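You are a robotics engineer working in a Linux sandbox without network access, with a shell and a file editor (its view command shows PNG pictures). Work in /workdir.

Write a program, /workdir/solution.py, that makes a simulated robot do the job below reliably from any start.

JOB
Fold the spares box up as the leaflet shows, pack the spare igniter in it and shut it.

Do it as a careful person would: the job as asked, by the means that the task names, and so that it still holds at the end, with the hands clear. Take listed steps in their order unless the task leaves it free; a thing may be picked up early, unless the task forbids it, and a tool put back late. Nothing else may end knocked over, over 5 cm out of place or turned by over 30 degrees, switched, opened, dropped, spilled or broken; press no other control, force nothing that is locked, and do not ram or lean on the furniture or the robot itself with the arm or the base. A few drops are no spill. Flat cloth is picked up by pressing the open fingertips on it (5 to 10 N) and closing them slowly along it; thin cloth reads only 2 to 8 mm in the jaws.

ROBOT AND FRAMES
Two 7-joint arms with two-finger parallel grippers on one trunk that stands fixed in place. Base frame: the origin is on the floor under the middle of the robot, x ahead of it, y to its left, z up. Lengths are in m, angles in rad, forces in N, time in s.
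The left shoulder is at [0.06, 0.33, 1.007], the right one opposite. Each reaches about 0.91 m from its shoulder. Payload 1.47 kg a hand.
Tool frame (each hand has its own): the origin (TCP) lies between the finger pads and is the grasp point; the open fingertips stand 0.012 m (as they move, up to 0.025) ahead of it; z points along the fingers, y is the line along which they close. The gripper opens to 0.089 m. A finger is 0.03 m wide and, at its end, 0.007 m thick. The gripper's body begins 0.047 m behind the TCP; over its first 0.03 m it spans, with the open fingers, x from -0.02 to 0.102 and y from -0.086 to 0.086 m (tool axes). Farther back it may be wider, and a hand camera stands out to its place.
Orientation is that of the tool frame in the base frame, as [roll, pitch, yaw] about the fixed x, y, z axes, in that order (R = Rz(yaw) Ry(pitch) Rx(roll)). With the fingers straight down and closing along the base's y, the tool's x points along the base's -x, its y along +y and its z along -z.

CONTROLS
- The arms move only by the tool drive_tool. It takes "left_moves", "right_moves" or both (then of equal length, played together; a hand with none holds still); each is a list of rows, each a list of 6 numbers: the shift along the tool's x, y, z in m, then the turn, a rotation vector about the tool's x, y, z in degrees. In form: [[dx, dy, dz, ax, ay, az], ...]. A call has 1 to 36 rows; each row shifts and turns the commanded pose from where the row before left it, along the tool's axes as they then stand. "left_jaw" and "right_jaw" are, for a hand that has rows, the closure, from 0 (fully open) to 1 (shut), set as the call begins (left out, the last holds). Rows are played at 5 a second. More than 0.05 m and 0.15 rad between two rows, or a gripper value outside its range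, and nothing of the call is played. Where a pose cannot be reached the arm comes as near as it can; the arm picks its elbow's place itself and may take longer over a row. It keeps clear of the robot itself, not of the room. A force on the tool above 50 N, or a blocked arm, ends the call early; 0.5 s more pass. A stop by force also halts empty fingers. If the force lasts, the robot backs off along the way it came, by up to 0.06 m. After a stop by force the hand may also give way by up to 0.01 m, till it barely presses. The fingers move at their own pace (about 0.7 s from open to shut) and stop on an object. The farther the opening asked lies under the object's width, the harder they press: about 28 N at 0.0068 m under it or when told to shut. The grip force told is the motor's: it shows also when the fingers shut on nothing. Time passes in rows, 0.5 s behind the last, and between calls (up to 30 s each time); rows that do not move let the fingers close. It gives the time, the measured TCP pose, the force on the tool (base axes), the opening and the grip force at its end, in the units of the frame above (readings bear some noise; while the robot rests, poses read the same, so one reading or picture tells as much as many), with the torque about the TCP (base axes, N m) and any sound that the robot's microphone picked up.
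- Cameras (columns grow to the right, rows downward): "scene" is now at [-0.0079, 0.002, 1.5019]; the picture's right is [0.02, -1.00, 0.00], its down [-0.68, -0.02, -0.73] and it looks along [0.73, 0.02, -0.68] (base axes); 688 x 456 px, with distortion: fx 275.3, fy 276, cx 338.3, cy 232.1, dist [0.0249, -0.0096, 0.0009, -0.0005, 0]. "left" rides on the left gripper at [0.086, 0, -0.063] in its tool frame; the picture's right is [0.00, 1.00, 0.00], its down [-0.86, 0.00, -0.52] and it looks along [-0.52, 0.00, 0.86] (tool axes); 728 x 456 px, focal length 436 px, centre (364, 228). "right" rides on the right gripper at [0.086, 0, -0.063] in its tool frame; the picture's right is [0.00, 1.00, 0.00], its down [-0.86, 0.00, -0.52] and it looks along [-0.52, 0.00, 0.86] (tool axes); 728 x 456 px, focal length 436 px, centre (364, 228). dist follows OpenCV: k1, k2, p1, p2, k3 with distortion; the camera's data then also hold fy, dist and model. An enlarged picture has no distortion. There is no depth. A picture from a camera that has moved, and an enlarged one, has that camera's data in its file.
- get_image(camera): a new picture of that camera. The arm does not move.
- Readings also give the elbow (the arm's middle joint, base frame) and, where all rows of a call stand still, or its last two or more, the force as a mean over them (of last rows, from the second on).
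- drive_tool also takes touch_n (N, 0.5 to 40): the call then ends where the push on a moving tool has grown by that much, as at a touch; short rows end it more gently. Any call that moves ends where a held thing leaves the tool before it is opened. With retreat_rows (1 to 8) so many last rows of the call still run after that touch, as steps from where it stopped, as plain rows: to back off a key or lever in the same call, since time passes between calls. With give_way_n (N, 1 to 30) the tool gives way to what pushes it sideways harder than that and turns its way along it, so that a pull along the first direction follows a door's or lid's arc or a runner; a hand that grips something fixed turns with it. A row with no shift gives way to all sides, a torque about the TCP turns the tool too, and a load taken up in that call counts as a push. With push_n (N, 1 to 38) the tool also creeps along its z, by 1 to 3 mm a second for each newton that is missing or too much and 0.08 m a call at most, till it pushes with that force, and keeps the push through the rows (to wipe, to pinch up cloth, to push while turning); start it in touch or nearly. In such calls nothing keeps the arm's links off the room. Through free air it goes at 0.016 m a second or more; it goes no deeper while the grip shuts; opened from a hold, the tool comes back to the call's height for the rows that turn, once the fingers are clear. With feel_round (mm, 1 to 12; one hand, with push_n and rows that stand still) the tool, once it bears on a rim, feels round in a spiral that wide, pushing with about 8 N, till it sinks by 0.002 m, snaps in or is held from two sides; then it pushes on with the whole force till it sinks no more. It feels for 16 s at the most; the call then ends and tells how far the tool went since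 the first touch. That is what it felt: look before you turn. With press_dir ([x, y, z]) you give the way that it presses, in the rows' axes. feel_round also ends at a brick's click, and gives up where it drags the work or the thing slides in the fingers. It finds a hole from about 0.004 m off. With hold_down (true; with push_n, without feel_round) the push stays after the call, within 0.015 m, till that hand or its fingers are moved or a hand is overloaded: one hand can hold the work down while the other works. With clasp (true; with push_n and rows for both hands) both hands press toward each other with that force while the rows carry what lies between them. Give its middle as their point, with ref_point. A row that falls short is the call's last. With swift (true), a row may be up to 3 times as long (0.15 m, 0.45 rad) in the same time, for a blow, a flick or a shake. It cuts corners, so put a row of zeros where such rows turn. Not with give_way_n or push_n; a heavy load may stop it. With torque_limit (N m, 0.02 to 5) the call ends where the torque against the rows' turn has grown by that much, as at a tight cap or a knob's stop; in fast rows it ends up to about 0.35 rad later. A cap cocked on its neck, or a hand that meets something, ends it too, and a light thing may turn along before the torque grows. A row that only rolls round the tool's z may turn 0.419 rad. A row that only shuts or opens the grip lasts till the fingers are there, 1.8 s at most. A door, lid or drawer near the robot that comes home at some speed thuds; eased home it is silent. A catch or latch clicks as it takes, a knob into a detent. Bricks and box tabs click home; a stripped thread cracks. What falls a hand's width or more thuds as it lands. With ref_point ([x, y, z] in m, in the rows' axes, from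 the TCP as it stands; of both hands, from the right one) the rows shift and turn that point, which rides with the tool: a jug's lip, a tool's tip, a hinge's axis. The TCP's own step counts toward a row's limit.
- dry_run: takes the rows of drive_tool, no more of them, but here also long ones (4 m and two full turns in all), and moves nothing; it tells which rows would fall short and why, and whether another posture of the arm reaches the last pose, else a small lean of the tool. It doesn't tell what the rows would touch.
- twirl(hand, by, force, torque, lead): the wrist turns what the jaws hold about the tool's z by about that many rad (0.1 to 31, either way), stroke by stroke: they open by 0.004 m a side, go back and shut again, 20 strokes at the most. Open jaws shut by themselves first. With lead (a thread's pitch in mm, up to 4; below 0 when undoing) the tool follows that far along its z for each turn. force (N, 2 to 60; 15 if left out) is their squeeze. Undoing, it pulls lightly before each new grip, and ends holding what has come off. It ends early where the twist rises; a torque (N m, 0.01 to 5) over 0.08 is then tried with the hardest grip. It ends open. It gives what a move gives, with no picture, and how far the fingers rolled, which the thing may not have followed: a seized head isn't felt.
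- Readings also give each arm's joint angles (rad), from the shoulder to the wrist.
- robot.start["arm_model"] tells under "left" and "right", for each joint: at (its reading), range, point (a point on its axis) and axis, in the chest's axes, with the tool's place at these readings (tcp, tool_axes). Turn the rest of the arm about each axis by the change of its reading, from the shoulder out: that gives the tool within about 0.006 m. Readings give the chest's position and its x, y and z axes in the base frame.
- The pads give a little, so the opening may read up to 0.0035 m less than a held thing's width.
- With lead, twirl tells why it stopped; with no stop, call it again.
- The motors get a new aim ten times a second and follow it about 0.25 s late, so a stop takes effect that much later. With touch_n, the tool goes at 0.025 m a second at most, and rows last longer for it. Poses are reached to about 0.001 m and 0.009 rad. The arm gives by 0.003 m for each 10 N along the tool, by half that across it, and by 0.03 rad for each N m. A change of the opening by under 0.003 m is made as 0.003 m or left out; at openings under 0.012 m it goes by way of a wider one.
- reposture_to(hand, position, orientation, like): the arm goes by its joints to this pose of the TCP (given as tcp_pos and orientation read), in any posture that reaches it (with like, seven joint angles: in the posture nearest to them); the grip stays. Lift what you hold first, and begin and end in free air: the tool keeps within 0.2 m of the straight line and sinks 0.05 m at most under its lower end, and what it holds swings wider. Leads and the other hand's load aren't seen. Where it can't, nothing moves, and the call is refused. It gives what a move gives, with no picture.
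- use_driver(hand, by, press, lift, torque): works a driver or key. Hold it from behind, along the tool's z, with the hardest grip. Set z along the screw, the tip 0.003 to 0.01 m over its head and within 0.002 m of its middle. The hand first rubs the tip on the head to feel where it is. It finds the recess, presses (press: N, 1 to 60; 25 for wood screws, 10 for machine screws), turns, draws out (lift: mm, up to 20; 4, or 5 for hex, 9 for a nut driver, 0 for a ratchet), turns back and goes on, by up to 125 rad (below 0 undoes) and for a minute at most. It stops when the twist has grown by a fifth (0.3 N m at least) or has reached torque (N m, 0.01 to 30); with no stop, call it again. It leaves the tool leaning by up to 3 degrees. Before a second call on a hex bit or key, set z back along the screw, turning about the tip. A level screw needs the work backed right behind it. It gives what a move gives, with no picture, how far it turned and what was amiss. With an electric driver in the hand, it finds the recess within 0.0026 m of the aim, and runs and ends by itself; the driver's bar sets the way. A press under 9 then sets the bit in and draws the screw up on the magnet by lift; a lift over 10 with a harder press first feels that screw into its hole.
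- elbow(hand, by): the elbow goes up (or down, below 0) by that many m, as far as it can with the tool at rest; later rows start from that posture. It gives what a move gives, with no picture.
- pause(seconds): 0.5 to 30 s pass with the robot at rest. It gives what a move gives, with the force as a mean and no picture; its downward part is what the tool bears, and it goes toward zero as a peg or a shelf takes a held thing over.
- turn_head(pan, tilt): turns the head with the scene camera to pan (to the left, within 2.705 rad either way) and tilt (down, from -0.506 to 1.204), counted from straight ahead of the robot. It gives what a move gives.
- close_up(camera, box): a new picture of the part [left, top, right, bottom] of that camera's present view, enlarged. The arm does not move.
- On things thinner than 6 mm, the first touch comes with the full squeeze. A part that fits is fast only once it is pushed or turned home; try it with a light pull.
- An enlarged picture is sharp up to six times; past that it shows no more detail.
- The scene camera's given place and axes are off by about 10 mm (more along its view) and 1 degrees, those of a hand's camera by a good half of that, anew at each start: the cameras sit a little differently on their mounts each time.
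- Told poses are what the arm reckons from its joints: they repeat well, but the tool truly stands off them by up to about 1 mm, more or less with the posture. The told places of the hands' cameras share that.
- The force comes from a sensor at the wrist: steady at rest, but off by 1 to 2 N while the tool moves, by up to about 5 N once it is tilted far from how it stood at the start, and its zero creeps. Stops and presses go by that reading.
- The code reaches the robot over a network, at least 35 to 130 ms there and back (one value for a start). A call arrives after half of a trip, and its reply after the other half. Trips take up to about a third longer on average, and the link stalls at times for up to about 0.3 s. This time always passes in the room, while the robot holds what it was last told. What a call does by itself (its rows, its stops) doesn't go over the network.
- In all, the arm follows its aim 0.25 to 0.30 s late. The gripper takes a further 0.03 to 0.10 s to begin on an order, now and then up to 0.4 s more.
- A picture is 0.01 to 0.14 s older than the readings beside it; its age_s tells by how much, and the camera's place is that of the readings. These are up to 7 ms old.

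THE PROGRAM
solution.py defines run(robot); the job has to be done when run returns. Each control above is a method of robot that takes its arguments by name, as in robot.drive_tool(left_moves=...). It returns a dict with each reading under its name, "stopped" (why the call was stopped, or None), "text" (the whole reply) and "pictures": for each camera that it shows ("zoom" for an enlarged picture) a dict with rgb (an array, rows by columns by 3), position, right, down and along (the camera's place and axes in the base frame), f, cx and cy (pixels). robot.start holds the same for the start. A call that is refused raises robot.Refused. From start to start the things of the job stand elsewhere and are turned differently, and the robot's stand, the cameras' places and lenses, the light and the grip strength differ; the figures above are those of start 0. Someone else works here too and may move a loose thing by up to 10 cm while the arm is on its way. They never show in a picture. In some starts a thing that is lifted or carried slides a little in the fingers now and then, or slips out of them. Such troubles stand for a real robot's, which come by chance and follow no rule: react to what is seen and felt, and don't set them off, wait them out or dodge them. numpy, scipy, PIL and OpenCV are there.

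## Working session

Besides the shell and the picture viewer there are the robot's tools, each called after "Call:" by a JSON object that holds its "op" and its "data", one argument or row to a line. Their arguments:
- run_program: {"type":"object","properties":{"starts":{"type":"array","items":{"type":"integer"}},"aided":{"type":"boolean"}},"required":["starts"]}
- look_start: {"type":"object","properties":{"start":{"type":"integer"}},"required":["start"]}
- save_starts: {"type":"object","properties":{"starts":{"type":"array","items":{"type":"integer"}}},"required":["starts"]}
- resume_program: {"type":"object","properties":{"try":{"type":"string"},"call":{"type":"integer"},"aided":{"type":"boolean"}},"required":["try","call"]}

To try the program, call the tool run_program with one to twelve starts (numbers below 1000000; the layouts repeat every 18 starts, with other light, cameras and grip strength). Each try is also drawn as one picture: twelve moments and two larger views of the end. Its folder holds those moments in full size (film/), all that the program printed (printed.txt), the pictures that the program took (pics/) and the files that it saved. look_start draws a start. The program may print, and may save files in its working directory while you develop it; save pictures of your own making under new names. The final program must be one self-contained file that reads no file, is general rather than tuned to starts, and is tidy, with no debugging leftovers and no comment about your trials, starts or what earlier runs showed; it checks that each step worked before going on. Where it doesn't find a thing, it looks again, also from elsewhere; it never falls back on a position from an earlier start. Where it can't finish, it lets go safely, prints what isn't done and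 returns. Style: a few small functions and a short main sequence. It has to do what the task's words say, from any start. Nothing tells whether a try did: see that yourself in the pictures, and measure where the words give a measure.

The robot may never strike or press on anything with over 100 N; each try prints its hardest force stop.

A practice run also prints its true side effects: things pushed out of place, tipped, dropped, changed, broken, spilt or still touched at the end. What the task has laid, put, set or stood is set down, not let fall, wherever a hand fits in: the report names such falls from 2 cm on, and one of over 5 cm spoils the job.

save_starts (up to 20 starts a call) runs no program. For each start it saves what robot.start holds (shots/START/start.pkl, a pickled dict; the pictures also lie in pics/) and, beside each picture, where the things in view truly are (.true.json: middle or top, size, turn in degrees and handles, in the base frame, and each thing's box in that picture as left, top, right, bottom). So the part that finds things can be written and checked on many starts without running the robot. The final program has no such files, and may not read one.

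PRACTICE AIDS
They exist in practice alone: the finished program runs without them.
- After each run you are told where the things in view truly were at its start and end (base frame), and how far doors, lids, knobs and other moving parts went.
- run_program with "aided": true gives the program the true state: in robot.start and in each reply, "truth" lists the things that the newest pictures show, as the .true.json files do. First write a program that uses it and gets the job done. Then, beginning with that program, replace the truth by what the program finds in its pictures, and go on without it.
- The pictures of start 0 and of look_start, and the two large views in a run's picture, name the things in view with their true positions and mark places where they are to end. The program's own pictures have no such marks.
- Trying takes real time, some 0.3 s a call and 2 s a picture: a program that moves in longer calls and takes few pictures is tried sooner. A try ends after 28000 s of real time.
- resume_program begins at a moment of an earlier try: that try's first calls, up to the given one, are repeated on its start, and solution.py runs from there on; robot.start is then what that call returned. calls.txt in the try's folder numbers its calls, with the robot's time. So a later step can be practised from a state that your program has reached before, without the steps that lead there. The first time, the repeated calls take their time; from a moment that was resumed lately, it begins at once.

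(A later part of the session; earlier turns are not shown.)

```bash
cd /workdir && cat src/c_plan.py src/d_robot.py src/e_setup.py
```

```text
# ---------------------------------------------------------------- choosing places

def spare_reach(side, places):
    """How much reach the left (1) or right (-1) arm has left at these places."""
    return REACH - np.linalg.norm(np.asarray(places)[..., :2] - [0.06, 0.33 * side], axis=-1)


def choose_stand(bench, box):
    """Where to fold the box: both arms reach it and the hands have room on all sides."""
    mirrored = box[1, 1] < 0
    fore_side = 1 if mirrored else -1
    swept = [[0, -0.21, 0], [0, 0.25, 0], [0.15, -0.12, 0], [0.2, -0.015, 0], [0.25, 0.05, 0], [0.14, 0.25, 0]]

    def merit(stand):
        room = bench.room(apply(stand, swept))
        reach = np.r_[spare_reach(fore_side, apply(stand, [[0.13, -0.014, 0]])),
                      spare_reach(-fore_side, apply(stand, [[0.13, 0.1, 0], [0, -0.064, 0]]))]
        return (np.minimum(room, 0.03).sum() + np.minimum(reach, 0.04).sum() + 5 * np.minimum(reach, 0.01).sum()
                - 0.04 * abs(stand[1, 3] - box[1, 3]))

    return max((bench.stand(y, mirrored) for y in np.arange(-0.3, 0.3, 0.005)), key=merit)


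def choose_spot(bench, near, sides, boxes, stand=None):
    """A free spot for the igniter near a place, within reach of the arms on the given sides.

    It is clear of the blank at each of boxes and, given a stand, beyond the room
    that the fore hand needs there.
    """
    spots = np.mgrid[0.2:0.9:0.01, -0.7:0.7:0.01, :1].reshape(3, -1).T
    taken = np.any([bench.view.shape(box_faces(box, {})) for box in boxes], axis=0)
    from_blank = depth_in(~taken) / 1000
    margins = [spare_reach(side, spots) for side in sides]
    for end in (spots + [0.045, 0, 0], spots - [0.045, 0, 0]):
        margins += [bench.room(end) - 0.035, sample(from_blank, to_cells(end)) - 0.035]
    margins.append(bench.room(spots + [0.11, 0, 0]) - 0.02)
    if stand is not None:
        x, y, _ = apply(np.linalg.inv(stand), spots).T
        margins.append(np.maximum(-0.27 - y, np.minimum(x - 0.24, -0.15 - y)))
    merit = np.minimum(np.min(margins, axis=0), 0.025) - 0.03 * np.linalg.norm(spots[:, :2] - near[:2], axis=1)
    return np.r_[spots[merit.argmax(), :2], bench.view.level]


# ---------------------------------------------------------------- the robot

class Hand:
    """One arm. Its poses and forces are in the box frame, all but measured() and target."""

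    def __init__(self, job, name, side):
        self.job, self.name, self.side = job, name, side
        self.target = self.measured()

    def told(self, key):
        return self.job.reading[f"{self.name}_{key}"]

    def measured(self):
        return pose(self.told("tcp_pos"), Rotation.from_euler("xyz", self.told("orientation")).as_matrix())

    def at(self):
        return self.job.to_box(self.measured())

    def aim(self):
        return self.job.to_box(self.target)

    def force(self):
        return self.job.box[:3, :3].T @ self.told("contact_force")

    def tip(self, side=(0, 0, 0)):
        """The middle between the fingertips or, given a side, the inner edge of the one there."""
        hand, opening = self.at(), self.told("opening")
        return apply(hand, [0, opening / 2 * np.sign(hand[:3, 1] @ side), tip_length(opening)])

    def go(self, way, opening=None, **options):
        return self.job.go({self: way}, {} if opening is None else {self: opening}, **options)

    def shift(self, offset, **options):
        return self.go(shifted(self.aim(), offset), **options)

    def grip(self, opening):
        """Set the jaws and tell how far open they end up."""
        self.go(self.aim(), opening)
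        if opening == 0:
            self.go(self.aim(), opening)
        return self.told("opening")

    def touch(self, depth=0.02):
        """Go down until the hand, or what it holds, meets something."""
        if not self.shift(-depth * UP, touch_n=2, step=0.002):
            raise Trouble(f"the {self.name} hand felt nothing under it")

    def bear(self, wanted, tries=5):
        """Creep until the work pushes back on the hand with the wanted force."""
        for _ in range(tries):
            excess = self.force() - wanted
            if np.linalg.norm(excess) < 2.5:
                break
            self.shift(np.clip(excess * [0.0003, 0.0003, 0.0004], -0.006, 0.006), step=0.003)

    def over(self, work):
        """The waiting place for a working pose: high up and on the hand's own side of the box."""
        x, y, z = work[:3, 3]
        y = min(y, -0.09) if self is self.job.fore else max(y, 0.11)
        return pose([x, y, max(z, HOVER)], work[:3, :3])

    def home(self):
        return self.job.to_box(tool([0.36, 0.46 * self.side, self.job.box[2, 3] + 0.26]))

    def picture(self):
        return self.job.robot.get_image(camera=self.name)["pictures"][self.name]


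def steeply(low, high):
    """A pose on the way between two others that makes the low end of the way steep."""
    return shifted(between(low, high, 0.3), 0.4 * (high[2, 3] - low[2, 3]) * UP)


def sweep(way, step, turn):
    """Poses through the ways of all hands in step, none more than step or turn from the last."""
    paths = [[poses[0]] for poses in way]
    for leg in range(1, max(map(len, way))):
        ends = [(path[-1], poses[min(leg, len(poses) - 1)]) for path, poses in zip(paths, way)]
        lengths = np.linalg.norm([twist(*pair) for pair in ends], axis=2) / [step, turn]
        count = max(1, int(np.ceil(lengths.max() - 1e-6)))
        for path, pair in zip(paths, ends):
            path += [between(*pair, k / count) for k in range(1, count + 1)]
    return paths


class Job:
    """The robot, and what it knows of the box."""

    def __init__(self, robot):
        self.robot, self.reading = robot, robot.start
        self.left, self.right = self.hands = Hand(self, "left", 1), Hand(self, "right", -1)
        self.fore, self.aft = self.right, self.left
        self.box = self.stand = pose([0.55, 0, BENCH_GUESS])
        self.angles = {}
        self.scene = robot.start["pictures"]["scene"]
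        self.correction = np.eye(4)
        self.clicks = 0

    def mirror(self):
        return np.diag([1, np.sign(np.linalg.det(self.box)), 1, 1])

    def to_base(self, hand_pose):
        return self.box @ hand_pose @ self.mirror()

    def to_box(self, hand_pose):
        return np.linalg.inv(self.box) @ hand_pose @ self.mirror()

    def call(self, control, **arguments):
        try:
            self.reading = getattr(self.robot, control)(**arguments)
        except self.robot.Refused as refusal:
            raise Trouble(f"{control} was refused: {refusal}") from refusal
        self.clicks += self.reading["text"].count("click")

    def wait(self, seconds):
        self.call("pause", seconds=seconds)

    def aim_where_hands_are(self):
        for hand in self.hands:
            hand.target = hand.measured()

    def go(self, ways, openings=None, step=0.04, turn=7, **options):
        """Drive hands together, each through its poses. Tells whether the robot stopped early."""
        paths = sweep([[hand.target, *map(self.to_base, np.reshape(way, (-1, 4, 4)))]
                       for hand, way in ways.items()], step, turn)
        for hand, opening in (openings or {}).items():
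            options[f"{hand.name}_jaw"] = 0.0 if opening >= OPEN else 1 - opening / 0.094
        for first in range(0, len(paths[0]) - 1, 36):
            for hand, path in zip(ways, paths):
                part = path[first:first + 37]
                options[f"{hand.name}_moves"] = [np.hstack(twist(a, b)).tolist() for a, b in zip(part, part[1:])]
                hand.target = part[-1]
            self.call("drive_tool", **options)
            stopped = self.reading["stopped"]
            if stopped:
                self.aim_where_hands_are()
                if "limit" in stopped or "block" in stopped:
                    raise Trouble(stopped)
                return True
        return False

    def leave(self, *hands):
        """Take hands up out of the work."""
        self.go({hand: [steeply(hand.aim(), hand.over(hand.aim())), hand.over(hand.aim())]
                 for hand in hands or self.hands}, step=0.03)

    def go_home(self):
        self.go({hand: shifted(hand.aim(), max(0, 0.22 - hand.aim()[2, 3]) * UP) for hand in self.hands})
        self.go({hand: hand.home() for hand in self.hands})

    def arrive(self, poses, openings):
        """Bring hands to their working poses from above, following the box if it has been moved."""
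        for _ in range(3):
            self.go({hand: hand.over(work) for hand, work in poses.items()}, openings)
            self.look()
            self.aim_where_hands_are()
            if all(np.linalg.norm(twist(hand.at(), hand.over(work))[0]) < 0.012 for hand, work in poses.items()):
                self.go({hand: [steeply(work, hand.aim()), work] for hand, work in poses.items()}, step=0.025)
                return
        raise Trouble("the hands did not get over the box")

    def close_up(self, middle, half):
        """An enlarged scene picture of the square of that half width round a point."""
        corners = middle + half * np.array([[1, 1, 0], [1, -1, 0], [-1, 1, 0], [-1, -1, 0]])
        rays = apply(np.linalg.inv(self.correction @ camera_of(self.scene)), corners)
        pixels = self.scene["f"] * rays[:, :2] / rays[:, 2:] + [self.scene["cx"], self.scene["cy"]]
        pixels = np.clip(pixels, 0, self.scene["rgb"].shape[1::-1])
        frame = [int(edge) for edge in (*pixels.min(axis=0), *pixels.max(axis=0))]
        return self.robot.close_up(camera="scene", box=frame)["pictures"]["zoom"]

    def view(self, middle, half):
        return View(self.close_up(middle, half), self.box[2, 3], self.correction)

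    def survey(self):
        return self.view(np.array([0.75, 0.05, self.box[2, 3]]), 0.5)

    def views(self, middle, half):
        """Ever more searching looks: close up, at the whole bench with the hands away, from the hands."""
        yield self.view(middle, half)
        yield self.survey()
        self.go_home()
        yield self.survey()
        for hand in self.hands:
            hand.go(self.to_box(tool([0.42, 0.18 * hand.side, self.box[2, 3] + 0.36], (-35, 0))), OPEN)
            picture = hand.picture()
            hand.go(hand.home())
            yield View(picture, self.box[2, 3])

    def look(self, *creases):
        """Find where the box stands now, and measure the angles of the named creases."""
        for view in self.views(apply(self.box, [0, 0.05, 0.03]), 0.26):
            box, angles, share = locate_box(view, self.box, self.angles, creases)
            if share > 0.7:
                self.box = box
                self.angles.update({name: angles[name] for name in creases})
                return
        raise Trouble("the box is not to be seen")

    def find_igniter(self, near):
        for view in self.views(near, 0.2):
            igniter = igniter_in(view)
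            if igniter is not None:
                return igniter
        raise Trouble("the igniter is not to be seen")


# ---------------------------------------------------------------- getting ready

def clear_the_view(job):
    """Take both arms aside into a posture that suits the work, and face the bench."""
    for hand in job.hands:
        home = hand.home()
        hand.go(pose(home[:3, 3], hand.aim()[:3, :3]), OPEN)
        home = job.to_base(home)
        job.call("reposture_to", hand=hand.name, position=home[:3, 3].tolist(),
                 orientation=Rotation.from_matrix(home[:3, :3]).as_euler("xyz").tolist(),
                 like=[0.0, 0.0, 0.0, 1.8, 0.0, 1.2, 0.0])
        job.aim_where_hands_are()
    job.call("turn_head", pan=0.0, tilt=0.92)
    job.scene = job.robot.get_image(camera="scene")["pictures"]["scene"]


def find_blank(job):
    """Find the flat blank, and from the way it lies give the hands their roles."""
    for view in job.views(job.box[:3, 3] + [0.2, 0, 0], 0.5):
        box, _, share = fit_box(view, search_box(view, job.box, {}, range(0, 360, 4)), {}, rise=0.05)
        if share > 0.5:
            job.box = box @ np.diag([np.sign(box[0, 0]), 1, 1, 1])
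            job.fore, job.aft = (job.right, job.left) if job.box[1, 1] > 0 else (job.left, job.right)
            return
    raise Trouble("the blank is not to be seen")


def calibrate(job):
    """Correct the scene camera by looking at the blank with a hand's camera from two sides."""
    for _ in range(3):
        x, y, z = apply(job.box, [0, 0.05, 0])
        hand = job.left if y > 0 else job.right
        pictures = []
        for facing, ahead in ((1, 0.04), (1, 0.18), (-1, -0.12)):
            tip = [min(x, 0.5), y + ahead, z + 0.27]
            hand.go([job.to_box(tool(tip, camera=camera, opening=OPEN))
                     for camera in ([(1, 0)] if facing < 0 else []) + [(0, facing)]], OPEN)
            pictures.append(hand.picture())
        hand.go(hand.home())
        before = job.box
        scene = job.close_up(apply(job.box, [0, 0.05, 0]), 0.26)
        job.box, _, share = fit_box(View(scene, z), job.box, {}, rise=0.02)
        if share > 0.7 and np.linalg.norm(job.box[:2, 3] - before[:2, 3]) < 0.015:
            job.box, job.correction = align_cameras(pictures, scene, job.box, {})
            return
        job.look()
    raise Trouble("the blank did not lie still")


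def pressing(job, hand, box, height):
    """A shut hand over its pressing place on the blank, leaning toward its own shoulder."""
    along = 0.18 if hand is job.aft else 0.0 if job.angles.get("front") else -0.09
    tip = apply(box, [0, along, height])
    return job.to_box(tool(tip, 22 * unit([0.06, 0.33 * hand.side] - tip[:2]), (0.5, hand.side)))


def feel_level(job):
    """Touch the blank to learn the bench's true height."""
    hand = job.aft
    job.arrive({hand: pressing(job, hand, job.box, 0.03)}, {hand: 0})
    hand.touch(0.06)
    corners = apply(hand.at(), [[x, y, SHUT_TIP] for x in (-0.015, 0.015) for y in (-0.006, 0.006)])
    rise = pose((corners[:, 2].min() - CARD + 0.001) * UP)
    job.box, job.correction = rise @ job.box, rise @ job.correction
    job.leave(hand)
    job.go_home()


def off_stand(job):
    """How far the box is from its stand, as a multiple of what is good enough."""
    shift, turn = twist(job.stand, job.box)
    return max(abs(shift[0]) / 0.005, abs(shift[1]) / 0.012, abs(turn[2]) / 2)


def drag_to_stand(job):
    """Press on the blank with both hands and slide it to its stand. The fingers lag, so go on a bit."""
    for _ in range(6):
        job.arrive({hand: pressing(job, hand, job.box, 0.02) for hand in job.hands}, dict.fromkeys(job.hands, 0))
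        for hand in job.hands:
            hand.touch()
        heights = {hand: hand.tip()[2] - 0.004 for hand in job.hands}
        boxes = [between(job.box, job.stand, share) for share in np.linspace(0, 1.15, 12)]
        job.go({hand: [pressing(job, hand, box, heights[hand]) for box in boxes] for hand in job.hands},
               step=0.008, turn=3)
        job.go({hand: shifted(hand.aim(), 0.02 * UP) for hand in job.hands}, step=0.006)
        job.box = job.stand
        job.leave()
        job.look()
        if off_stand(job) < 1:
            return
    raise Trouble("the blank would not slide to its stand")


def grasp_of(job, hand, place):
    """The hand's pose round an igniter at that place, leaning if it is far away."""
    lean = np.clip(-200 * (spare_reach(hand.side, place[:3, 3]) - 0.01), 0, 25)
    toward_shoulder = unit([0.06, 0.33 * hand.side] - place[:2, 3])
    camera = place[:2, 0] * np.sign(place[:2, 0] @ -toward_shoulder)
    return job.to_box(tool(place[:3, 3] + 0.008 * UP, lean * toward_shoulder, camera, 0.044))


def pick_igniter(job, hand, igniter):
    """Take the igniter by its long sides, looking once more when the hand is over it."""
    for _ in range(4):
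        grasp = grasp_of(job, hand, igniter)
        hand.go(shifted(grasp, 0.1 * UP), 0.075)
        expected, igniter = igniter, job.find_igniter(igniter[:3, 3])
        grasp = grasp_of(job, hand, igniter)
        if np.linalg.norm(twist(shifted(grasp, 0.1 * UP), hand.at())[0]) < 0.015:
            break
    hand.go([shifted(grasp, 0.09 * UP), shifted(grasp, 0.035 * UP)], step=0.02)
    if hand.go(grasp, touch_n=4, step=0.005) or not 0.028 < hand.grip(0) < 0.055:
        raise Trouble("the fingers did not get round the igniter")


def carry_igniter(hand, way):
    """Carry the igniter along the way, set it down and let go. Tells how high the hand was then."""
    hand.go(way, step=0.025, turn=5)
    held = hand.told("opening")
    if held < 0.025:
        raise Trouble("the igniter slipped from the fingers")
    hand.touch(0.07)
    height = hand.tip()[2]
    hand.grip(held + 0.018)
    hand.shift(0.1 * UP, step=0.02)
    return height


def park_igniter(job, bench):
    """Put the igniter where it is out of the way and the fore hand can fetch it."""
    boxes = [between(job.box, job.stand, share) for share in np.linspace(0, 1, 6)]
    igniter = job.find_igniter(np.array([0.6, -0.15, job.box[2, 3]]))
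    for _ in range(6):
        place = igniter[:3, 3]
        spot = choose_spot(bench, place, [job.fore.side], boxes, job.stand)
        if np.linalg.norm(spot - place) < 0.02 and abs(igniter[0, 0]) > 0.9:
            return igniter
        hand = job.fore if spare_reach(job.fore.side, place) > min(0, spare_reach(job.aft.side, place)) - 1e-9 else job.aft
        if hand is job.aft:
            spot = choose_spot(bench, place, [1, -1], [job.box])
        try:
            pick_igniter(job, hand, igniter)
            grasp = grasp_of(job, hand, pose(spot))
            carry_igniter(hand, [shifted(hand.aim(), 0.036 * UP), shifted(grasp, 0.036 * UP)])
        except Trouble:
            let_go(job)
        job.go_home()
        igniter = job.find_igniter(spot)
    raise Trouble("the igniter could not be put aside")


def let_go(job):
    """Put down or release whatever the hands have, and take them up."""
    for hand in job.hands:
        opening = hand.told("opening")
        if hand.told("grasp_force") > 10 and opening > 0.001:
            if opening > 0.028:
                hand.shift(-0.08 * UP, touch_n=2, step=0.004)
            hand.grip(min(opening + 0.025, OPEN))
    job.go({hand: hand.at() @ pose(-0.04 * UP) for hand in job.hands}, step=0.01)
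    job.leave()
```

```bash
cd /workdir && cat src/f_fold.py src/g_main.py dev/harness.py dev/mk.sh dev/lg.sh
```

```text
# ---------------------------------------------------------------- folding

def hold_floor(job, out):
    """Pin the box's floor to the bench with the aft hand, against a push from the side out."""
    job.aft.touch()
    job.aft.bear(23 * UP - 2 * out, tries=7)


def pry_up(job, out, edge, width, angle, finger):
    """Catch a flat panel's edge on the fore hand's pad and lift it until it stays off the bench.

    edge is the edge's distance from the box's middle, width that from the crease that gives,
    and finger(distance, height) the hand's pose.
    """
    fore, aft = job.fore, job.aft
    fore.touch(0.03)
    height = fore.tip(out)[2]
    hold_floor(job, out)
    fore.go(finger(edge + 0.004, height - 0.0005), step=0.003)
    for _ in range(14):
        push, lift = fore.force() @ out, fore.force()[2]
        if push > 9:
            break
        fore.shift(np.clip((lift - 3) * 0.00025, -0.0007, 0.0007) * UP
                   - np.clip((11 - push) * 0.0005, 0.0008, 0.002) * out)
    else:
        raise Trouble("the finger did not feel the card's edge")
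    found, pinned, start = fore.tip(out) @ out, aft.tip(), fore.aim()
    fore.go([shifted(start, (0.002 + width * sin(a)) * UP - (width * (1 - cos(a)) + min(a / 14, 1) * width / 14) * out)
             for a in np.linspace(0, angle, 9)[1:]], step=0.002)
    fore.go([shifted(fore.aim(), 0.7 * width * out - 0.013 * UP), finger(edge + 0.007, 0.003)], step=0.006)
    job.box = job.box @ pose((found - edge + (aft.tip() - pinned) @ out) * out)


def release_floor(job):
    job.aft.go(shifted(job.aft.at(), 0.012 * UP), step=0.005)


def fold_side(job, s, name):
    """Fold the near (s = -1) or far (1) side up, well past upright since it springs back."""
    fore, out = job.fore, np.array([s, 0, 0])

    def finger(distance, height, late=0):
        return pad([s * distance, -0.014 - 0.015 * late, height], out, (6 * s, -14 * late), (0, -1))

    def pushing(a):
        radius = np.interp(a, [80, 95], [0.048, 0.039])
        return finger(0.0865 + CARD / 2 * sin(a) + radius * cos(a) - np.interp(a, [45, 80], [0.0045, 0.001]),
                      CARD / 2 * (1 - cos(a)) + radius * sin(a) - np.interp(a, [0, 40, 80, 95], [0.006, 0.009, 0.009, 0]),
                      np.interp(a, [50, 100], [0, 1]))

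    job.arrive({fore: finger(0.145, 0.012), job.aft: tool([-0.02 * s, 0.016, 0.02], (0, 27), (0, 1))},
               {fore: OPEN, job.aft: 0})
    if job.angles.get(name, 0) < 15:
        pry_up(job, out, 0.1345, 0.048, 40, finger)
    else:
        hold_floor(job, out)
        fore.go(finger(0.141, 0.003), step=0.006)
    fore.go([pushing(a) for a in (10, 20, 30, 40, 50, 60, 70, 80, 95, 110, 125, 135, 141)], step=0.003)
    for a in range(143, 154, 2):
        if not 2 < np.linalg.norm(fore.force()) < 8:
            break
        fore.go(pushing(a))
    felt = np.linalg.norm(fore.force()) > 2
    job.wait(SET_TIME)
    fore.go([pushing(a) for a in (135, 120, 105, 90)]
            + [shifted(pushing(90), 0.02 * out + lift * UP) for lift in (0, 0.03)], step=0.01)
    release_floor(job)
    if not felt:
        raise Trouble(f"the {name} slipped off the finger")


def fold_ear(job, s, e):
    """Fold a side's front (e = -1) or back (1) ear in while the other hand pinches that side."""
    pusher, keeper = (job.fore, job.aft) if e < 0 else (job.aft, job.fore)

    def pushing(a, gap=0.0, height=0.024):
        along, normal = np.array([-s * sin(a), e * cos(a)]), np.array([s * cos(a), e * sin(a)])
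        finger = max(np.abs(normal) @ [0.006, 0.015], np.abs(normal) @ [0.013, 0.008])
        place = [s * 0.0885, e * 0.063] + 0.037 * along + (CARD / 2 + finger + gap) * normal
        return tool([*place, height], (0, 15 * e), (0, e))

    pinch = tool([s * 0.0878, -e * 0.018, 0.016], (5 * s, -20 * e), (0, -e))
    job.arrive({keeper: shifted(pinch, 0.05 * UP), pusher: pushing(-20, 0.008, 0.07)}, {keeper: 0.033, pusher: 0})
    job.go({keeper: pinch, pusher: pushing(-20, 0.008)}, step=0.02)
    if not 0.001 < keeper.grip(0) < 0.005:
        raise Trouble("the side is not between the fingers")
    pusher.go([pushing(a) for a in (0, 20, 40, 60, 80, 100, 120, 135, 148)], step=0.008)
    job.wait(SET_TIME)
    pusher.go([pushing(130), pushing(110), pushing(90), pushing(75, 0.008), pushing(75, 0.008, 0.07)], step=0.012)
    keeper.grip(0.033)
    keeper.shift(0.05 * UP, step=0.02)


def raise_front(job):
    """Bend the front wall's creases, so that it stands off the bench. The aft hand stays pressing."""
    fore, out = job.fore, np.array([0, -1, 0])

    def finger(distance, height):
        return pad([0, -distance, height], out, (0, -6), (1, 0))

    def pushing(a):
        return finger(0.0665 + CARD / 2 * sin(a) + 0.101 * cos(a) - np.interp(a, [0, 30], [0.004, 0.007]),
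                      CARD / 2 + 0.101 * sin(a) - np.interp(a, [0, 20, 60], [0.008, 0.012, 0.02]))

    bent = job.angles.get("front", 0) + job.angles.get("top", 0) > 15
    job.arrive({fore: finger(0.19, 0.06) if bent else finger(0.18, 0.012),
                job.aft: tool([0, 0.026, 0.02], (0, 38))}, {fore: OPEN, job.aft: 0})
    if bent:
        hold_floor(job, out)
        return
    pry_up(job, out, 0.1675, 0.055, 55, finger)
    fore.go([pushing(a) for a in (6, 13, 20, 30, 40, 50, 60, 70, 80)], step=0.004)
    fore.go([pushing(60), pushing(45), finger(0.19, 0.06)], step=0.015)


def roll_front(job):
    """Push the front wall up, its top over and the inner wall down, and squeeze the layers together."""
    fore = job.fore

    def finger(y, height, lean=15, opening=0.05):
        return pad([0.03, y - 0.0665, height], [0, 1, 0], (0, -lean), (1, 0), opening)

    raise_front(job)
    fore.go(finger(-0.125, 0.1), step=0.03)
    fore.go(finger(-0.12, 0.045), 0.05, step=0.02)
    fore.go([finger(-0.012 - 0.085 * cos(a), 0.085 * sin(a)) for a in (35, 50, 65, 80, 90)], step=0.008)
    fore.go([finger(0.005 + 0.038 * cos(a) - 0.012 * sin(a), WALL + 0.038 * sin(a)) for a in range(75, -1, -15)]
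            + [finger(0.043, 0.035, 8), finger(0.043, 0.026, 0), finger(0.034, 0.018, 0, 0.036)], step=0.006)
    fore.grip(0.0375)
    fore.go(finger(0.032, 0.0055, 0, 0.036), step=0.004)
    fore.grip(0.028)
    fore.go(finger(0.024, 0.0055, 0, 0.027), step=0.004)
    fore.grip(0)
    job.aft.bear(22 * UP)
    fore.bear([0, 0, 0])
    for pull in ([0, 6, 0], [0, 12, 0], [0, 12, -4], [0, 12, -4], [0, 15, -6], [0, 15, -6]):
        if fore.told("opening") < 0.0097:
            break
        fore.bear(pull, tries=2)
    fore.bear([0, 0, 0])
    layers = fore.told("opening")
    fore.grip(0.033)
    fore.go(shifted(fore.at(), 0.07 * UP), step=0.02)
    release_floor(job)
    if not 0.007 < layers < 0.011:
        raise Trouble("the inner wall did not come down against the front wall")


def seat_tabs(job):
    """Press on the front wall's top until the inner wall's tabs click into their slots."""
    fore = job.fore
    job.arrive({fore: tool([0, -0.0635, 0.065])}, {fore: 0})
    fore.touch()
    for force in (8, 16, 24):
        fore.bear(force * UP, tries=3)
    job.wait(SET_TIME)
    fore.go(shifted(fore.at(), 0.012 * UP), step=0.005)
    if job.clicks < 2:
        raise Trouble("the tabs did not click home")


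def crease_back(job):
    """Fold the back wall up by tipping the tray over it, and set the tray down again."""
    aft = job.aft

    def pinch(a, height=0.02):
        return np.linalg.inv(folded({"back": a})["back"]) @ tool([0, -0.0635, height])

    job.fore.go(tool([0, -0.3, 0.12], (0, -20)))
    job.arrive({aft: pinch(0, 0.07)}, {aft: 0.038})
    aft.go(pinch(0), step=0.02)
    if not 0.007 < aft.grip(0) < 0.012:
        raise Trouble("the front wall is not between the fingers")
    aft.go([pinch(a) for a in (*range(10, 81, 10), 86)], step=0.02, turn=6)
    job.wait(SET_TIME)
    aft.go([pinch(a) for a in range(80, -1, -10)], step=0.03, turn=6)
    aft.grip(0.038)
    aft.go(pinch(0, 0.07), step=0.02)


def flap_grip(back, flap, gap=0.0):
    """The hand's pose round the flap, reaching in from the flap's free edge."""
    hand = turn_about(np.zeros(3), [-90, 0, 0]) @ tool([0, 0, gap])
    return folded({"back": back, "flap": flap})["flap"] @ shifted(hand, [0, 0.247, CARD / 2])


def fold_wing(job, s, back):
    """Sweep a wing of the lid in with the side of the fore hand's fingers."""
    fore, lid = job.fore, folded({"back": back})["lid"]
    axis, beside = np.array([sin(15), cos(15)]), np.array([-cos(15), sin(15)])

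    def finger(edge):
        x, z = edge - 0.015 * beside
        return lid @ tool([s * (0.082 + x), 0.188, CARD / 2 + z], (15 * s, 6))

    def pushing(a, gap=0.0):
        along, late = np.array([cos(a), sin(a)]), np.interp(a, [60, 80], [0, 1])
        on_edge = 0.041 * along - 0.013 * axis + (np.interp(a, [0, 8, 40, 70], [0.002, 0.004, 0.003, 0]) - gap) * beside
        on_face = 0.03 * along + CARD / 2 * np.array([sin(a), -cos(a)])
        return finger((1 - late) * on_edge + late * on_face)

    fore.go(finger(np.array([0.052, 0.05])), 0)
    fore.go([finger(np.array([0.052, 0])), pushing(0, 0.012)], step=0.015)
    free = fore.force()
    fore.go([pushing(a) for a in (0, 4, 8, 15, 25, 35, 45, 60, 70, 80, 95, 110, 125, 140, 150, 163)], step=0.003)
    felt = np.linalg.norm(fore.force() - free) > 1.2
    job.wait(SET_TIME)
    fore.go([pushing(a) for a in range(145, 80, -15)] + [finger(np.array([0.045, 0.06]))], step=0.01)
    if not felt:
        raise Trouble("a wing slipped off the finger")


def fold_wings_and_flap(job):
    """Hold the lid by its flap, fold the wings in, then bend the flap only so far that it stays springy."""
    aft, back, flap = job.aft, job.angles["back"] + 5, job.angles.get("flap", 0)
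    job.look()
    aft.go([shifted(aft.aim(), 0.12 * UP), shifted(flap_grip(back, flap, 0.07), 0.05 * UP),
            flap_grip(back, flap, 0.06)], OPEN)
    aft.go(flap_grip(back, flap), step=0.02)
    if not 0.001 < aft.grip(0) < 0.005:
        raise Trouble("the flap is not between the fingers")
    aft.go(flap_grip(55, 0), step=0.01, turn=5)
    for s in (-1, 1):
        fold_wing(job, s, 55)
    job.fore.go(tool([0, -0.25, 0.14], (0, -20)))
    aft.go([flap_grip(55, a) for a in (20, 40, 60, 80, 95)], step=0.01, turn=5)
    job.wait(SET_TIME)
    aft.go(flap_grip(52, 57), step=0.01, turn=6)
    aft.grip(0.047)
    aft.go(flap_grip(52, 57, 0.05), step=0.02)
    aft.go([shifted(aft.aim(), 0.08 * UP), tool([0, 0.3, 0.24], (0, 10))])


def pack_igniter(job):
    """Fetch the igniter, carry it low over the front wall and set it on the box's floor."""
    fore = job.fore
    pick_igniter(job, fore, job.find_igniter(job.spot))
    job.look()
    inside = tool([0, 0, 0.008], opening=0.044)
    way = [shifted(fore.aim(), 0.02 * UP)] + [shifted(inside, offset) for offset in (
        [0, -0.135, 0.02], [0, -0.12, WALL + 0.012], [0, 0, WALL + 0.012])]
    height = carry_igniter(fore, way)
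    job.leave(fore)
    place = apply(np.linalg.inv(job.box), job.find_igniter(job.box[:3, 3])[:3, 3])
    if height > 0.035 or np.abs(place[:2]).max() > 0.025:
        raise Trouble("the igniter does not lie on the box's floor")


def shut_lid(job):
    """Bring the lid over with the aft hand while the fore hand steers the flap behind the front wall."""
    fore, aft = job.fore, job.aft

    def behind(back, lid, distance, lean=50, gap=0.0):
        """The outer face of the aft hand's leading finger on the lid."""
        under = gap + 0.0035 * abs(sin(back + lid + lean))
        point = apply(folded({"back": back, "lid": lid})["lid"], [0, 0.115 + distance, -under])
        return pad(point, [0, -1, 0], (0, lean), (1, 0), OPEN + 0.007)

    def astride(gape):
        """One finger behind the back wall and one on the lid, which is open by gape."""
        lean = gape + np.degrees(np.arcsin((0.013 * cos(gape) + 0.002) / 0.092))
        return pad([0, 0.0688, 0.037], [0, 1, 0], (0, lean), (1, 0))

    def corner(y, z, lean):
        return tool([0, y - 0.015 * cos(lean), z - 0.015 * sin(lean)], (0, -lean), (0, -1))

    def steering(flap, gape=25, gap=0.0):
        _, y, z = apply(folded({"back": 90, "lid": 90 - gape, "flap": flap})["flap"], [0, 0.263, -gap])
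        return corner(y + 0.004, z, 15)

    backstop, start = corner(-0.069, 0.035, 35), behind(38, 0, 0.112, gap=0.01)
    job.go({fore: shifted(backstop, [0, -0.05, 0.1]), aft: shifted(start, [0, 0.05, 0.08])}, {fore: 0, aft: OPEN})
    job.look()
    job.go({fore: [shifted(backstop, [0, -0.02, 0]), backstop], aft: [shifted(start, [0, 0.03, 0.02]), start]}, step=0.02)
    aft.go([behind(*stage) for stage in ((50, 0, 0.112), (60, 1, 0.111), (70, 2, 0.11), (80, 3, 0.108), (90, 5, 0.105),
                                         (90, 15, 0.098, 51), (90, 25, 0.092, 52), (90, 35, 0.086, 52))], step=0.008)
    aft.go([astride(gape) for gape in (45, 40, 35, 30, 24)], step=0.005, turn=3)
    ready = steering(55, gap=0.012)
    fore.go([shifted(backstop, [0, -0.04, 0]), shifted(ready, [0, -0.03, 0]), ready], step=0.015)
    fore.go([steering(flap) for flap in (55, 65, 75, 85, 97)], step=0.003)
    job.go({fore: [steering(97, gape) for gape in (22, 19, 16)], aft: [astride(gape) for gape in (21, 18, 15)]},
           step=0.003, turn=2)
    fore.shift([0, -0.06, 0.03], step=0.015)
    free = aft.force()
    for gape in (11, 7, 3, -1):
        aft.go(astride(gape), step=0.003, turn=2)
        if np.linalg.norm(aft.force() - free) > 7:
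            break
    else:
        job.wait(SET_TIME)
    aft.shift([0, 0.009, 0.03], step=0.003)
    aft.shift(0.08 * UP, step=0.02)


# ---------------------------------------------------------------- the job

def get_ready(job):
    """Find everything, put the igniter aside and slide the blank to where it is folded."""
    clear_the_view(job)
    find_blank(job)
    calibrate(job)
    feel_level(job)
    bench = Bench(job.survey(), job.box)
    job.stand = choose_stand(bench, job.box)
    job.spot = park_igniter(job, bench)[:3, 3]
    drag_to_stand(job)


def carry_out(job, action, arguments, expected):
    """Do a step and see whether its creases stand as expected. If not, do it again."""
    for _ in range(3):
        trouble = None
        try:
            if off_stand(job) > 3 and not job.angles.get("back"):
                drag_to_stand(job)
            action(job, *arguments)
            job.leave()
        except Trouble as error:
            trouble = error
            let_go(job)
        job.angles.update(expected)
        job.look(*expected)
        astray = [name for name, angle in expected.items() if abs(job.angles[name] - angle) > 18]
        if not trouble and not astray:
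            job.angles.update(expected)
            return
    raise trouble or Trouble(f"not standing as it should: {', '.join(astray)}")


STEPS = [
    ("fold the near side up", fold_side, (-1, "near side"), {"near side": 85}),
    ("fold the far side up", fold_side, (1, "far side"), {"far side": 85}),
    ("fold the near back ear in", fold_ear, (-1, 1), {"near back ear": 87}),
    ("fold the far back ear in", fold_ear, (1, 1), {"far back ear": 87}),
    ("fold the near front ear in", fold_ear, (-1, -1), {"near front ear": 87}),
    ("fold the far front ear in", fold_ear, (1, -1), {"far front ear": 87}),
    ("roll the front wall over the ears", roll_front, (), {"front": 90, "top": 90, "inner": 90}),
    ("seat the tabs in their slots", seat_tabs, (), {"front": 90, "near side": 89, "far side": 89}),
    ("fold the back wall up", crease_back, (), {"back": 40}),
    ("fold the wings and the flap in", fold_wings_and_flap, (), {"back": 42, "near wing": 92, "far wing": 92, "flap": 55}),
    ("pack the igniter", pack_igniter, (), {}),
    ("shut the lid", shut_lid, (), {"back": 90, "lid": 90, "flap": 90}),
]


def run(robot):
    job = Job(robot)
    steps = list(STEPS)
    try:
        get_ready(job)
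        while steps:
            carry_out(job, *steps[0][1:])
            steps.pop(0)
    except Trouble as trouble:
        print(f"Stopped because {trouble}. Not done: {'; '.join(step[0] for step in steps)}.")
    try:
        if steps:
            let_go(job)
        job.go_home()
    except Trouble as trouble:
        print(f"The hands could not be taken away because {trouble}.")


# ======== dev harness
import builtins, pickle as _pk, traceback as _tb
np.set_printoptions(precision=1,suppress=True,linewidth=200)
_log=open('log.txt','w')
def L(*a): builtins.print(*a,file=_log); _log.flush()
SH={'back wall':'BW','lid':'LID','right back ear':'rbe','left back ear':'lbe','right front ear':'rfe','left front ear':'lfe','right lid wing':'rw','left lid wing':'lw','right side':'RS','left side':'LS','lid flap':'flap','front wall':'FW','wall top':'WT','inner wall':'IW'}
PREV={}; N=[0]; TR={}; JOB=[]
def tr_ang():
    now={v:round(TR[k]['now']) for k,v in SH.items() if k in TR}; ch={v:a for v,a in now.items() if abs(a-PREV.get(v,0))>1}; PREV.update(ch)
    return ' '.join(f'{v}={a}' for v,a in ch.items())
def tr_box(job):
    b=TR.get('spares box')
    if not b: return ''
    yaw=np.degrees(np.arctan2(-job.box[0,1],job.box[1,1]))
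    return 'err %s %.1f'%((job.box[:3,3]-np.array(b['centre'])+[0,0,0.0012])*1000,(yaw-b['yaw']+180)%360-180)+(' tilt %s'%b['tilt'] if b.get('tilt') else '')
class Spy:
    def __init__(s,r): s._r=r; s.start=r.start; s.Refused=r.Refused
    def __getattr__(s,k):
        def f(**kw):
            N[0]+=1; r=getattr(s._r,k)(**kw)
            if 'truth' in r:
                TR.clear(); TR.update({t['name'].replace('spares box ',''):t for t in r['truth']})
            st=r.get('stopped'); fr=[x for x in _tb.extract_stack() if x.name not in('f','go','call','w','<module>','go_checked')][-2:]
            where='%s:%d'%(fr[-1].name,fr[-1].lineno) if fr[-1].name not in('shift','grip','touch','bear','wait') else '%s<%s:%d'%(fr[-1].name,fr[-2].name,fr[-2].lineno)
            if st and 'as much as' not in st: L('  !!STOP',N[0],where,st[:130])
            for l in r['text'].split('\n'):
                if any(w in l for w in('short','heard','clear of')): L('  !!',N[0],where,l[:170])
            if 'left_tcp_pos' in r and JOB:
                j=JOB[0]; R=j.box[:3,:3].T
                L('    .',N[0],where,'F',R@r[j.fore.name+'_contact_force'],'A',R@r[j.aft.name+'_contact_force'],'o %.1f %.1f'%(r[j.fore.name+'_opening']*1000,r[j.aft.name+'_opening']*1000),tr_ang())
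                if k=='drive_tool' and not st:
                    for h in j.hands:
                        d=np.linalg.norm(np.array(r[h.name+'_tcp_pos'])-h.target[:3,3])
                        if d>0.016: L('  !!OFF',N[0],where,h.name,'%.0f'%(d*1000),np.array(r[h.name+'_joint angles']))
            return r
        return f
def wrap(owner,name,after):
    fn=getattr(owner,name) if owner else globals()[name]
    def w(*a,**k):
        try: r=fn(*a,**k)
        except Trouble as e:
            if not getattr(e,'seen',0): L('  !!TROUBLE',N[0],name,e); e.seen=1
            raise
        after(r,*a); return r
    if owner: setattr(owner,name,w)
    else: globals()[name]=w
    return w
_init=Job.__init__
def _i(s,r): _init(s,r); JOB[:]=[s]
Job.__init__=_i
def state(j): return dict(box=j.box.tolist(),stand=j.stand.tolist(),angles={k:float(v) for k,v in j.angles.items()},corr=j.correction.tolist(),clicks=j.clicks,spot=np.array(getattr(j,'spot',[0,0,0])).tolist(),fore=j.fore.name)
def mark(name,j):
    L('== %s call %d t %.0f'%(name,N[0],j.reading['t']),tr_box(j),j.box[:3,3]*1000,'q',*[np.array(h.told('joint angles')) for h in j.hands][:2*JOINTS]); open('states.txt','a').write(repr((N[0],name,state(j)))+'\n')
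JOINTS=0
for n in('clear_the_view','find_blank','calibrate','feel_level','park_igniter','drag_to_stand'): wrap(None,n,lambda r,j,*a,n=n:mark(n,j))
wrap(None,'carry_out',lambda r,j,act,args,e:mark(act.nm+str(args),j))
for n in('pick_igniter','carry_igniter'): wrap(None,n,lambda r,*a,n=n:L('  ',n,r))
for i,s_ in enumerate(STEPS):
    w_=wrap(None,s_[1].__name__,lambda *a:0); w_.nm=s_[1].__name__; STEPS[i]=(s_[0],w_)+s_[2:]
wrap(None,'locate_box',lambda r,v,b,a,c:L('   fit q %.2f'%r[2],{k:int(r[1][k]) for k in c} if c else ''))
wrap(Job,'look',lambda r,j,*c:L('   look',N[0],tr_box(j)))
def _ig(r,j,near):
    g=TR.get('spare igniter'); L('   igniter',N[0],r[:2,3]*1000,*(['err',(r[:2,3]-g['centre'][:2])*1000,'%.0f'%((np.degrees(np.arctan2(r[1,0],r[0,0]))-g['yaw']+90)%180-90)] if g else []))
wrap(Job,'find_igniter',_ig)
def hand_boxes(o):
    h=o/2; t=float(tip_length(o)); w=0.052+0.034*o/OPEN
    return [(-.015,.015,h,h+.013,-.02,t-.007),(-.015,.015,-h-.013,-h,-.02,t-.007),(-.015,.015,h,h+.006,0,t),(-.015,.015,-h-.006,-h,0,t),(-.013,.013,-w,w,-.09,-.036),(-.028,.028,-.052,.052,-.1,-.047),(-.036,.036,-.052,.052,-.155,-.1),(-.057,-.033,-.02,.02,-.12,-.083),(.073,.108,-.014,.014,-.1,-.066),(.033,.08,-.006,.006,-.13,-.09),(-.045,.045,-.045,.045,-.23,-.155),(-.07,.07,-.07,.07,-.32,-.23)]
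def box_pts(bx): return np.concatenate([np.stack(np.meshgrid(*[np.linspace(b[2*i],b[2*i+1],max(2,int((b[2*i+1]-b[2*i])/0.02)+1)) for i in range(3)]),-1).reshape(-1,3) for b in bx])
def clear(TA,ja,TB,jb):
    best=(9,0)
    for T1,j1,T2,j2 in((TA,ja,TB,jb),(TB,jb,TA,ja)):
        p=apply(np.linalg.inv(T2)@T1,box_pts(hand_boxes(j1)))
        for k,b in enumerate(hand_boxes(j2)):
            b=np.array(b); e=np.maximum(b[0::2]-p,p-b[1::2]); d=np.linalg.norm(np.maximum(e,0),axis=1)+np.minimum(e.max(1),0); best=min(best,(d.min(),k))
    return best
_go=Job.go
def go_checked(s,ways,openings=None,**kw):
    P=sweep([[h.target,*map(s.to_base,np.reshape(ways.get(h,h.aim()),(-1,4,4)))] for h in s.hands],0.04,10); o=[max(h.told('opening'),(openings or {}).get(h,0)) for h in s.hands]
    worst=min([clear(a,o[0],b,o[1]) for a,b in list(zip(*P))[1:] if np.linalg.norm(a[:3,3]-b[:3,3])<0.3],default=(9,0))
    if worst[0]<0.003: L('  !!CLEAR',N[0]+1,'%.0f mm part %d'%(worst[0]*1000,worst[1]))
    return _go(s,ways,openings,**kw)
Job.go=go_checked
_run=run
def run(robot):
    try: _run(Spy(robot))
    except Exception: L(_tb.format_exc()); raise
    L('END',N[0],tr_ang())
def resume(robot,st,call):
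    N[0]=call; r=Spy(robot); r.start=dict(r.start,pictures=r.get_image(camera='scene')['pictures']); j=Job(r)
    j.box,j.stand,j.correction=map(np.array,(st['box'],st['stand'],st['corr'])); j.angles=st['angles']; j.clicks=st['clicks']; j.spot=np.array(st['spot'])
    if st['fore']=='left': j.fore,j.aft=j.left,j.right
    return j
#!/bin/bash
# mk.sh final | dev [extra.py]
cd /workdir; if [ "$1" = final ]; then cat src/[a-g]_*.py > solution.py; else shift; cat src/[a-g]_*.py dev/harness.py "$@" > solution.py; fi; python3 -m py_compile solution.py; wc -l solution.py
#!/bin/bash
# lg.sh [n last runs] [v]
cd /workdir; for x in $(ls -d runs/* | tail -${1:-1}); do echo "## $x"; if [ -n "$2" ]; then cat $x/log.txt; else grep -v -E '^    \.|^   (look|fit)' $x/log.txt; fi | cut -c1-190; tail -4 $x/printed.txt; done
```

```bash
cd /workdir && ls runs | tail -8; cat runs/039_start2/log.txt | cut -c1-170 | sed -n 1,140p
```

```text
035_start8
036_start8
037_start8
038_start8
039_start11
039_start12
039_start2
039_start9
    . 1 clear_the_view:631 F [ 0.1  0.  -0.4] A [0.5 0.1 0.5] o 88.9 88.9 
    . 2 clear_the_view:633 F [-0.2  0.1  0. ] A [-0.1 -0.6  0.2] o 88.9 88.9 
    . 3 clear_the_view:631 F [-0.3  0.2  0.2] A [ 0.1 -0.2  0.3] o 88.9 88.9 
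    . 4 clear_the_view:633 F [-0.3  0.2  0.1] A [ 0.6  0.  -0.2] o 88.9 88.9 
    . 5 clear_the_view:637 F [-0.1  0.1  0. ] A [0.1 0.1 0. ] o 88.9 88.9 
== clear_the_view call 6 t 12 err [122.    6.   10.2] 55.0 [550.   0. 750.] q
== find_blank call 7 t 12 err [ 9.5 -2.2 24.3] -0.5 [437.5  -8.2 764.1] q
    . 8 calibrate:660 F [ 0.2 -0.1 -0.1] A [ 0.   0.  -0.1] o 88.9 88.9 
    . 10 calibrate:660 F [-0.1 -0.1 -0.1] A [ 0.2 -0.3  0.2] o 88.9 88.9 
    . 12 calibrate:660 F [-0.1 -0.2 -0.1] A [ 0.  -0.1 -0.1] o 88.9 88.9 
    . 14 calibrate:663 F [ 0.1 -0.2 -0.3] A [0.2 0.3 0. ] o 88.9 88.9 
== calibrate call 15 t 29 err [-0.6 -0.4 -6.4] -0.1 [427.4  -6.4 733.4] q
    . 16 arrive:572 F [ 0.2 -0.  -0.3] A [ 0.4 -0.5  0.1] o 88.9 0.0 
   fit q 0.98 
   look 17 err [-0.6 -0.5 -6.4] -0.1
    . 18 arrive:576 F [ 0.1 -0.3 -0.3] A [ 0.4 -0.4  0. ] o 88.9 0.0 
    . 19 shift<touch:463 F [ 0.  -0.1 -0.1] A [ 0.5 -0.3  1. ] o 88.9 0.0 
    . 20 leave:562 F [ 0.1 -0.2 -0.2] A [ 0.2 -0.2 -0.1] o 88.9 0.0 
    . 21 go_home:566 F [ 0.2 -0.2 -0.2] A [ 0.3 -0.3  0. ] o 88.9 0.0 
    . 22 go_home:567 F [ 0.4 -0.4 -0.2] A [ 0.1 -0.1  0.3] o 88.9 0.0 
== feel_level call 22 t 45 err [-0.6 -0.5 -1.1] -0.1 [427.4  -6.5 739.7] q
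   igniter 24 [ 444.3 -238.9] err [0.3 2.1] 0
    . 25 pick_igniter:730 F [ 0.1  0.  -0.3] A [ 0.2 -0.3  0.1] o 70.9 0.0 
   igniter 26 [ 443.1 -237.4] err [-0.9  3.6] 0
    . 27 pick_igniter:735 F [ 0.4 -0.4 -0.2] A [ 0.2  0.2 -0.2] o 70.9 0.0 
    . 28 pick_igniter:736 F [ 0.  -0.3 -0.3] A [ 0.2 -0.   0.1] o 70.9 0.0 
    . 29 grip<pick_igniter:736 F [-0.2 -0.8  0.5] A [-0.3 -0.   0.1] o 43.9 0.0 
    . 30 grip<pick_igniter:736 F [ 0.5 -0.6  0. ] A [ 0.2 -0.1  0.1] o 43.9 0.0 
   pick_igniter None
    . 31 carry_igniter:742 F [ 0.2 -0.4 -1.2] A [ 0.2 -0.  -0.2] o 43.9 0.0 
    . 32 shift<touch:463 F [ 0.3 -0.1 -0.5] A [ 0.  -0.5  0. ] o 43.9 0.0 
    . 33 grip<carry_igniter:748 F [ 0.1 -0.3 -0.3] A [0.3 0.  0.1] o 58.3 0.0 
    . 34 shift<carry_igniter:749 F [-0.  -0.2 -0.2] A [ 0.2 -0.   0.1] o 58.3 0.0 
   carry_igniter 0.007788684165781927
    . 35 go_home:566 F [-0.  -0.2 -0.1] A [0.1 0.  0.1] o 58.3 0.0 
    . 36 go_home:567 F [-0.1 -0.3 -0.6] A [ 0.3 -0.3  0.2] o 58.3 0.0 
   igniter 37 [ 434.9 -300.8] err [-2.1  0.2] 1
== park_igniter call 37 t 70 err [-0.6 -0.5 -1.1] -0.1 [427.4  -6.5 739.7] q
    . 38 arrive:572 F [-0.2 -0.7  0.6] A [ 0.2 -0.2  0.1] o 0.0 0.0 
   fit q 0.97 
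   look 39 err [-0.5 -0.6 -1.1] -0.1
    . 40 arrive:576 F [-0.5 -0.5  0.5] A [ 0.6 -0.2  0.1] o 0.0 0.0 
    . 41 shift<touch:463 F [-0.5 -0.7  0.4] A [ 0.9 -0.1  1. ] o 0.0 0.0 
    . 42 shift<touch:463 F [-0.4 -0.2  1. ] A [ 0.2 -0.2  0.5] o 0.0 0.0 
    . 43 drag_to_stand:707 F [-2.3 -3.6 10.5] A [2.  1.9 4.5] o 0.0 0.0 
    . 44 drag_to_stand:709 F [-0.4 -0.4  0.3] A [ 0.2 -0.3 -0.2] o 0.0 0.0 
    . 45 leave:562 F [-0.6  0.   0.2] A [ 0.3 -0.5 -0.2] o 0.0 0.0 
   fit q 0.97 
   look 46 err [-0.4 -0.7 -1.1] -0.1
    . 47 arrive:572 F [-0.4 -0.3  0.4] A [ 0.4 -0.6  0.1] o 0.0 0.0 
   fit q 0.97 
   look 48 err [-0.4 -0.6 -1.1] -0.1
    . 49 arrive:576 F [-0.2 -0.2  0.5] A [ 0.5 -1.2  0.1] o 0.0 0.0 
    . 50 shift<touch:463 F [-0.3 -0.2  0.4] A [ 0.3 -0.7  1. ] o 0.0 0.0 
    . 51 shift<touch:463 F [-0.6 -0.1  1.4] A [ 0.1 -0.8  0.9] o 0.0 0.0 
    . 52 drag_to_stand:707 F [-2.9 -2.   9.6] A [3.6 1.8 6.9] o 0.0 0.0 
    . 53 drag_to_stand:709 F [-0.1 -0.2  0.3] A [ 0.2 -0.3  0.3] o 0.0 0.0 
    . 54 leave:562 F [-0.3  0.1  0.6] A [-0.  -0.5  0. ] o 0.0 0.0 
   fit q 0.95 
   look 55 err [-0.3 -0.4 -1.1] 0.5
    . 56 arrive:572 F [-0.5  0.   0. ] A [ 0.2 -0.6  0.6] o 0.0 0.0 
   fit q 0.93 
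   look 57 err [-0.5 -0.6 -1.1] 0.4
    . 58 arrive:576 F [-0.3  0.2  0.2] A [-0.  -0.5  0. ] o 0.0 0.0 
    . 59 shift<touch:463 F [-0.6 -0.1  0.4] A [ 0.1 -0.2  0.9] o 0.0 0.0 
    . 60 shift<touch:463 F [-0.5  0.   0.7] A [ 0.5 -0.1  1. ] o 0.0 0.0 
    . 61 drag_to_stand:707 F [-2.2 -1.2 10.1] A [4.1 1.1 6.7] o 0.0 0.0 
    . 62 drag_to_stand:709 F [-0.5  0.   0.1] A [ 0.2 -0.2  0. ] o 0.0 0.0 
    . 63 leave:562 F [-0.3  0.2  0.1] A [ 0.2 -0.3  0. ] o 0.0 0.0 
   fit q 0.96 
   look 64 err [-0.5 -0.6 -1.1] 0.7
    . 65 arrive:572 F [-0.6  0.1  0.3] A [ 0.5 -0.3  0.2] o 0.0 0.0 
   fit q 0.92 
   look 66 err [-0.5 -0.9 -1.1] 0.6
    . 67 arrive:576 F [-0.1  0.9  0.5] A [ 0.5 -0.2  0.2] o 0.0 0.0 
    . 68 shift<touch:463 F [-0.5  0.2  0.2] A [ 0.3 -0.3  0.9] o 0.0 0.0 
    . 69 shift<touch:463 F [-0.5  0.2  1.1] A [-0.2 -0.5  0.9] o 0.0 0.0 
    . 70 drag_to_stand:707 F [-2.3 -0.   9.8] A [4.7 1.9 8.3] o 0.0 0.0 
    . 71 drag_to_stand:709 F [-0.5 -0.2  0.3] A [ 0.3 -0.7 -0.2] o 0.0 0.0 
    . 72 leave:562 F [-0.3 -0.1  0.4] A [ 0.1 -0.6  0. ] o 0.0 0.0 
   fit q 0.95 
   look 73 err [-0.1 -0.7 -1.1] -0.1
    . 74 arrive:572 F [-0.5  0.2  0.4] A [ 0.5 -0.6  0. ] o 0.0 0.0 
   fit q 0.90 
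   look 75 err [-0.  -0.9 -1.1] -0.1
    . 76 arrive:576 F [-0.2  0.1  0.6] A [ 0.5 -0.9  0.1] o 0.0 0.0 
    . 77 shift<touch:463 F [-0.3  0.1  0.4] A [ 0.5 -1.   1. ] o 0.0 0.0 
    . 78 shift<touch:463 F [-0.3 -0.1  1.2] A [ 0.2 -0.8  0.3] o 0.0 0.0 
    . 79 drag_to_stand:707 F [-2.9  0.  10. ] A [4.2 0.2 6.5] o 0.0 0.0 
    . 80 drag_to_stand:709 F [-0.4 -0.1  0.2] A [ 0.3 -0.9  0.4] o 0.0 0.0 
    . 81 leave:562 F [-0.5  0.2  0.1] A [ 0.1 -0.6  0. ] o 0.0 0.0 
   fit q 0.95 
   look 82 err [-0.6 -0.6 -1.1] 0.3
    . 83 arrive:572 F [-0.5  0.2  0.2] A [ 0.1 -0.6  0.1] o 0.0 0.0 
   fit q 0.86 
   look 84 err [-0.7 -0.8 -1.1] 0.3
    . 85 arrive:576 F [-0.5  0.1  0.3] A [ 0.3 -0.6  0.3] o 0.0 0.0 
    . 86 shift<touch:463 F [-0.6  0.2  0.4] A [ 0.3 -0.5  1. ] o 0.0 0.0 
    . 87 shift<touch:463 F [-0.3  0.2  0.9] A [ 0.3 -0.6  1. ] o 0.0 0.0 
    . 88 drag_to_stand:707 F [-2.4 -0.9 10.5] A [4.2 1.1 7.3] o 0.0 0.0 
    . 89 drag_to_stand:709 F [-0.4  0.1  0.3] A [ 0.1 -0.4  0.1] o 0.0 0.0 
    . 90 leave:562 F [-0.6  0.1  0.3] A [ 0.1 -0.9  0. ] o 0.0 0.0 
   fit q 0.90 
   look 91 err [ 0.1 -0.5 -1.1] -0.2
  !!TROUBLE 91 drag_to_stand the blank would not slide to its stand
    . 92 let_go:784 F [-0.4  0.   0.2] A [ 0.3 -0.6  0.1] o 0.0 0.0 
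    . 93 leave:562 F [-0.5  0.   0.3] A [ 0.4 -0.5  0.4] o 0.0 0.0 
    . 94 go_home:566 F [-0.5 -0.1  0.1] A [ 0.4 -0.9  0.1] o 0.0 0.0 
    . 95 go_home:567 F [-0.   0.1 -0.4] A [ 0.4 -0.3  0.2] o 0.0 0.0 
END 95 
```

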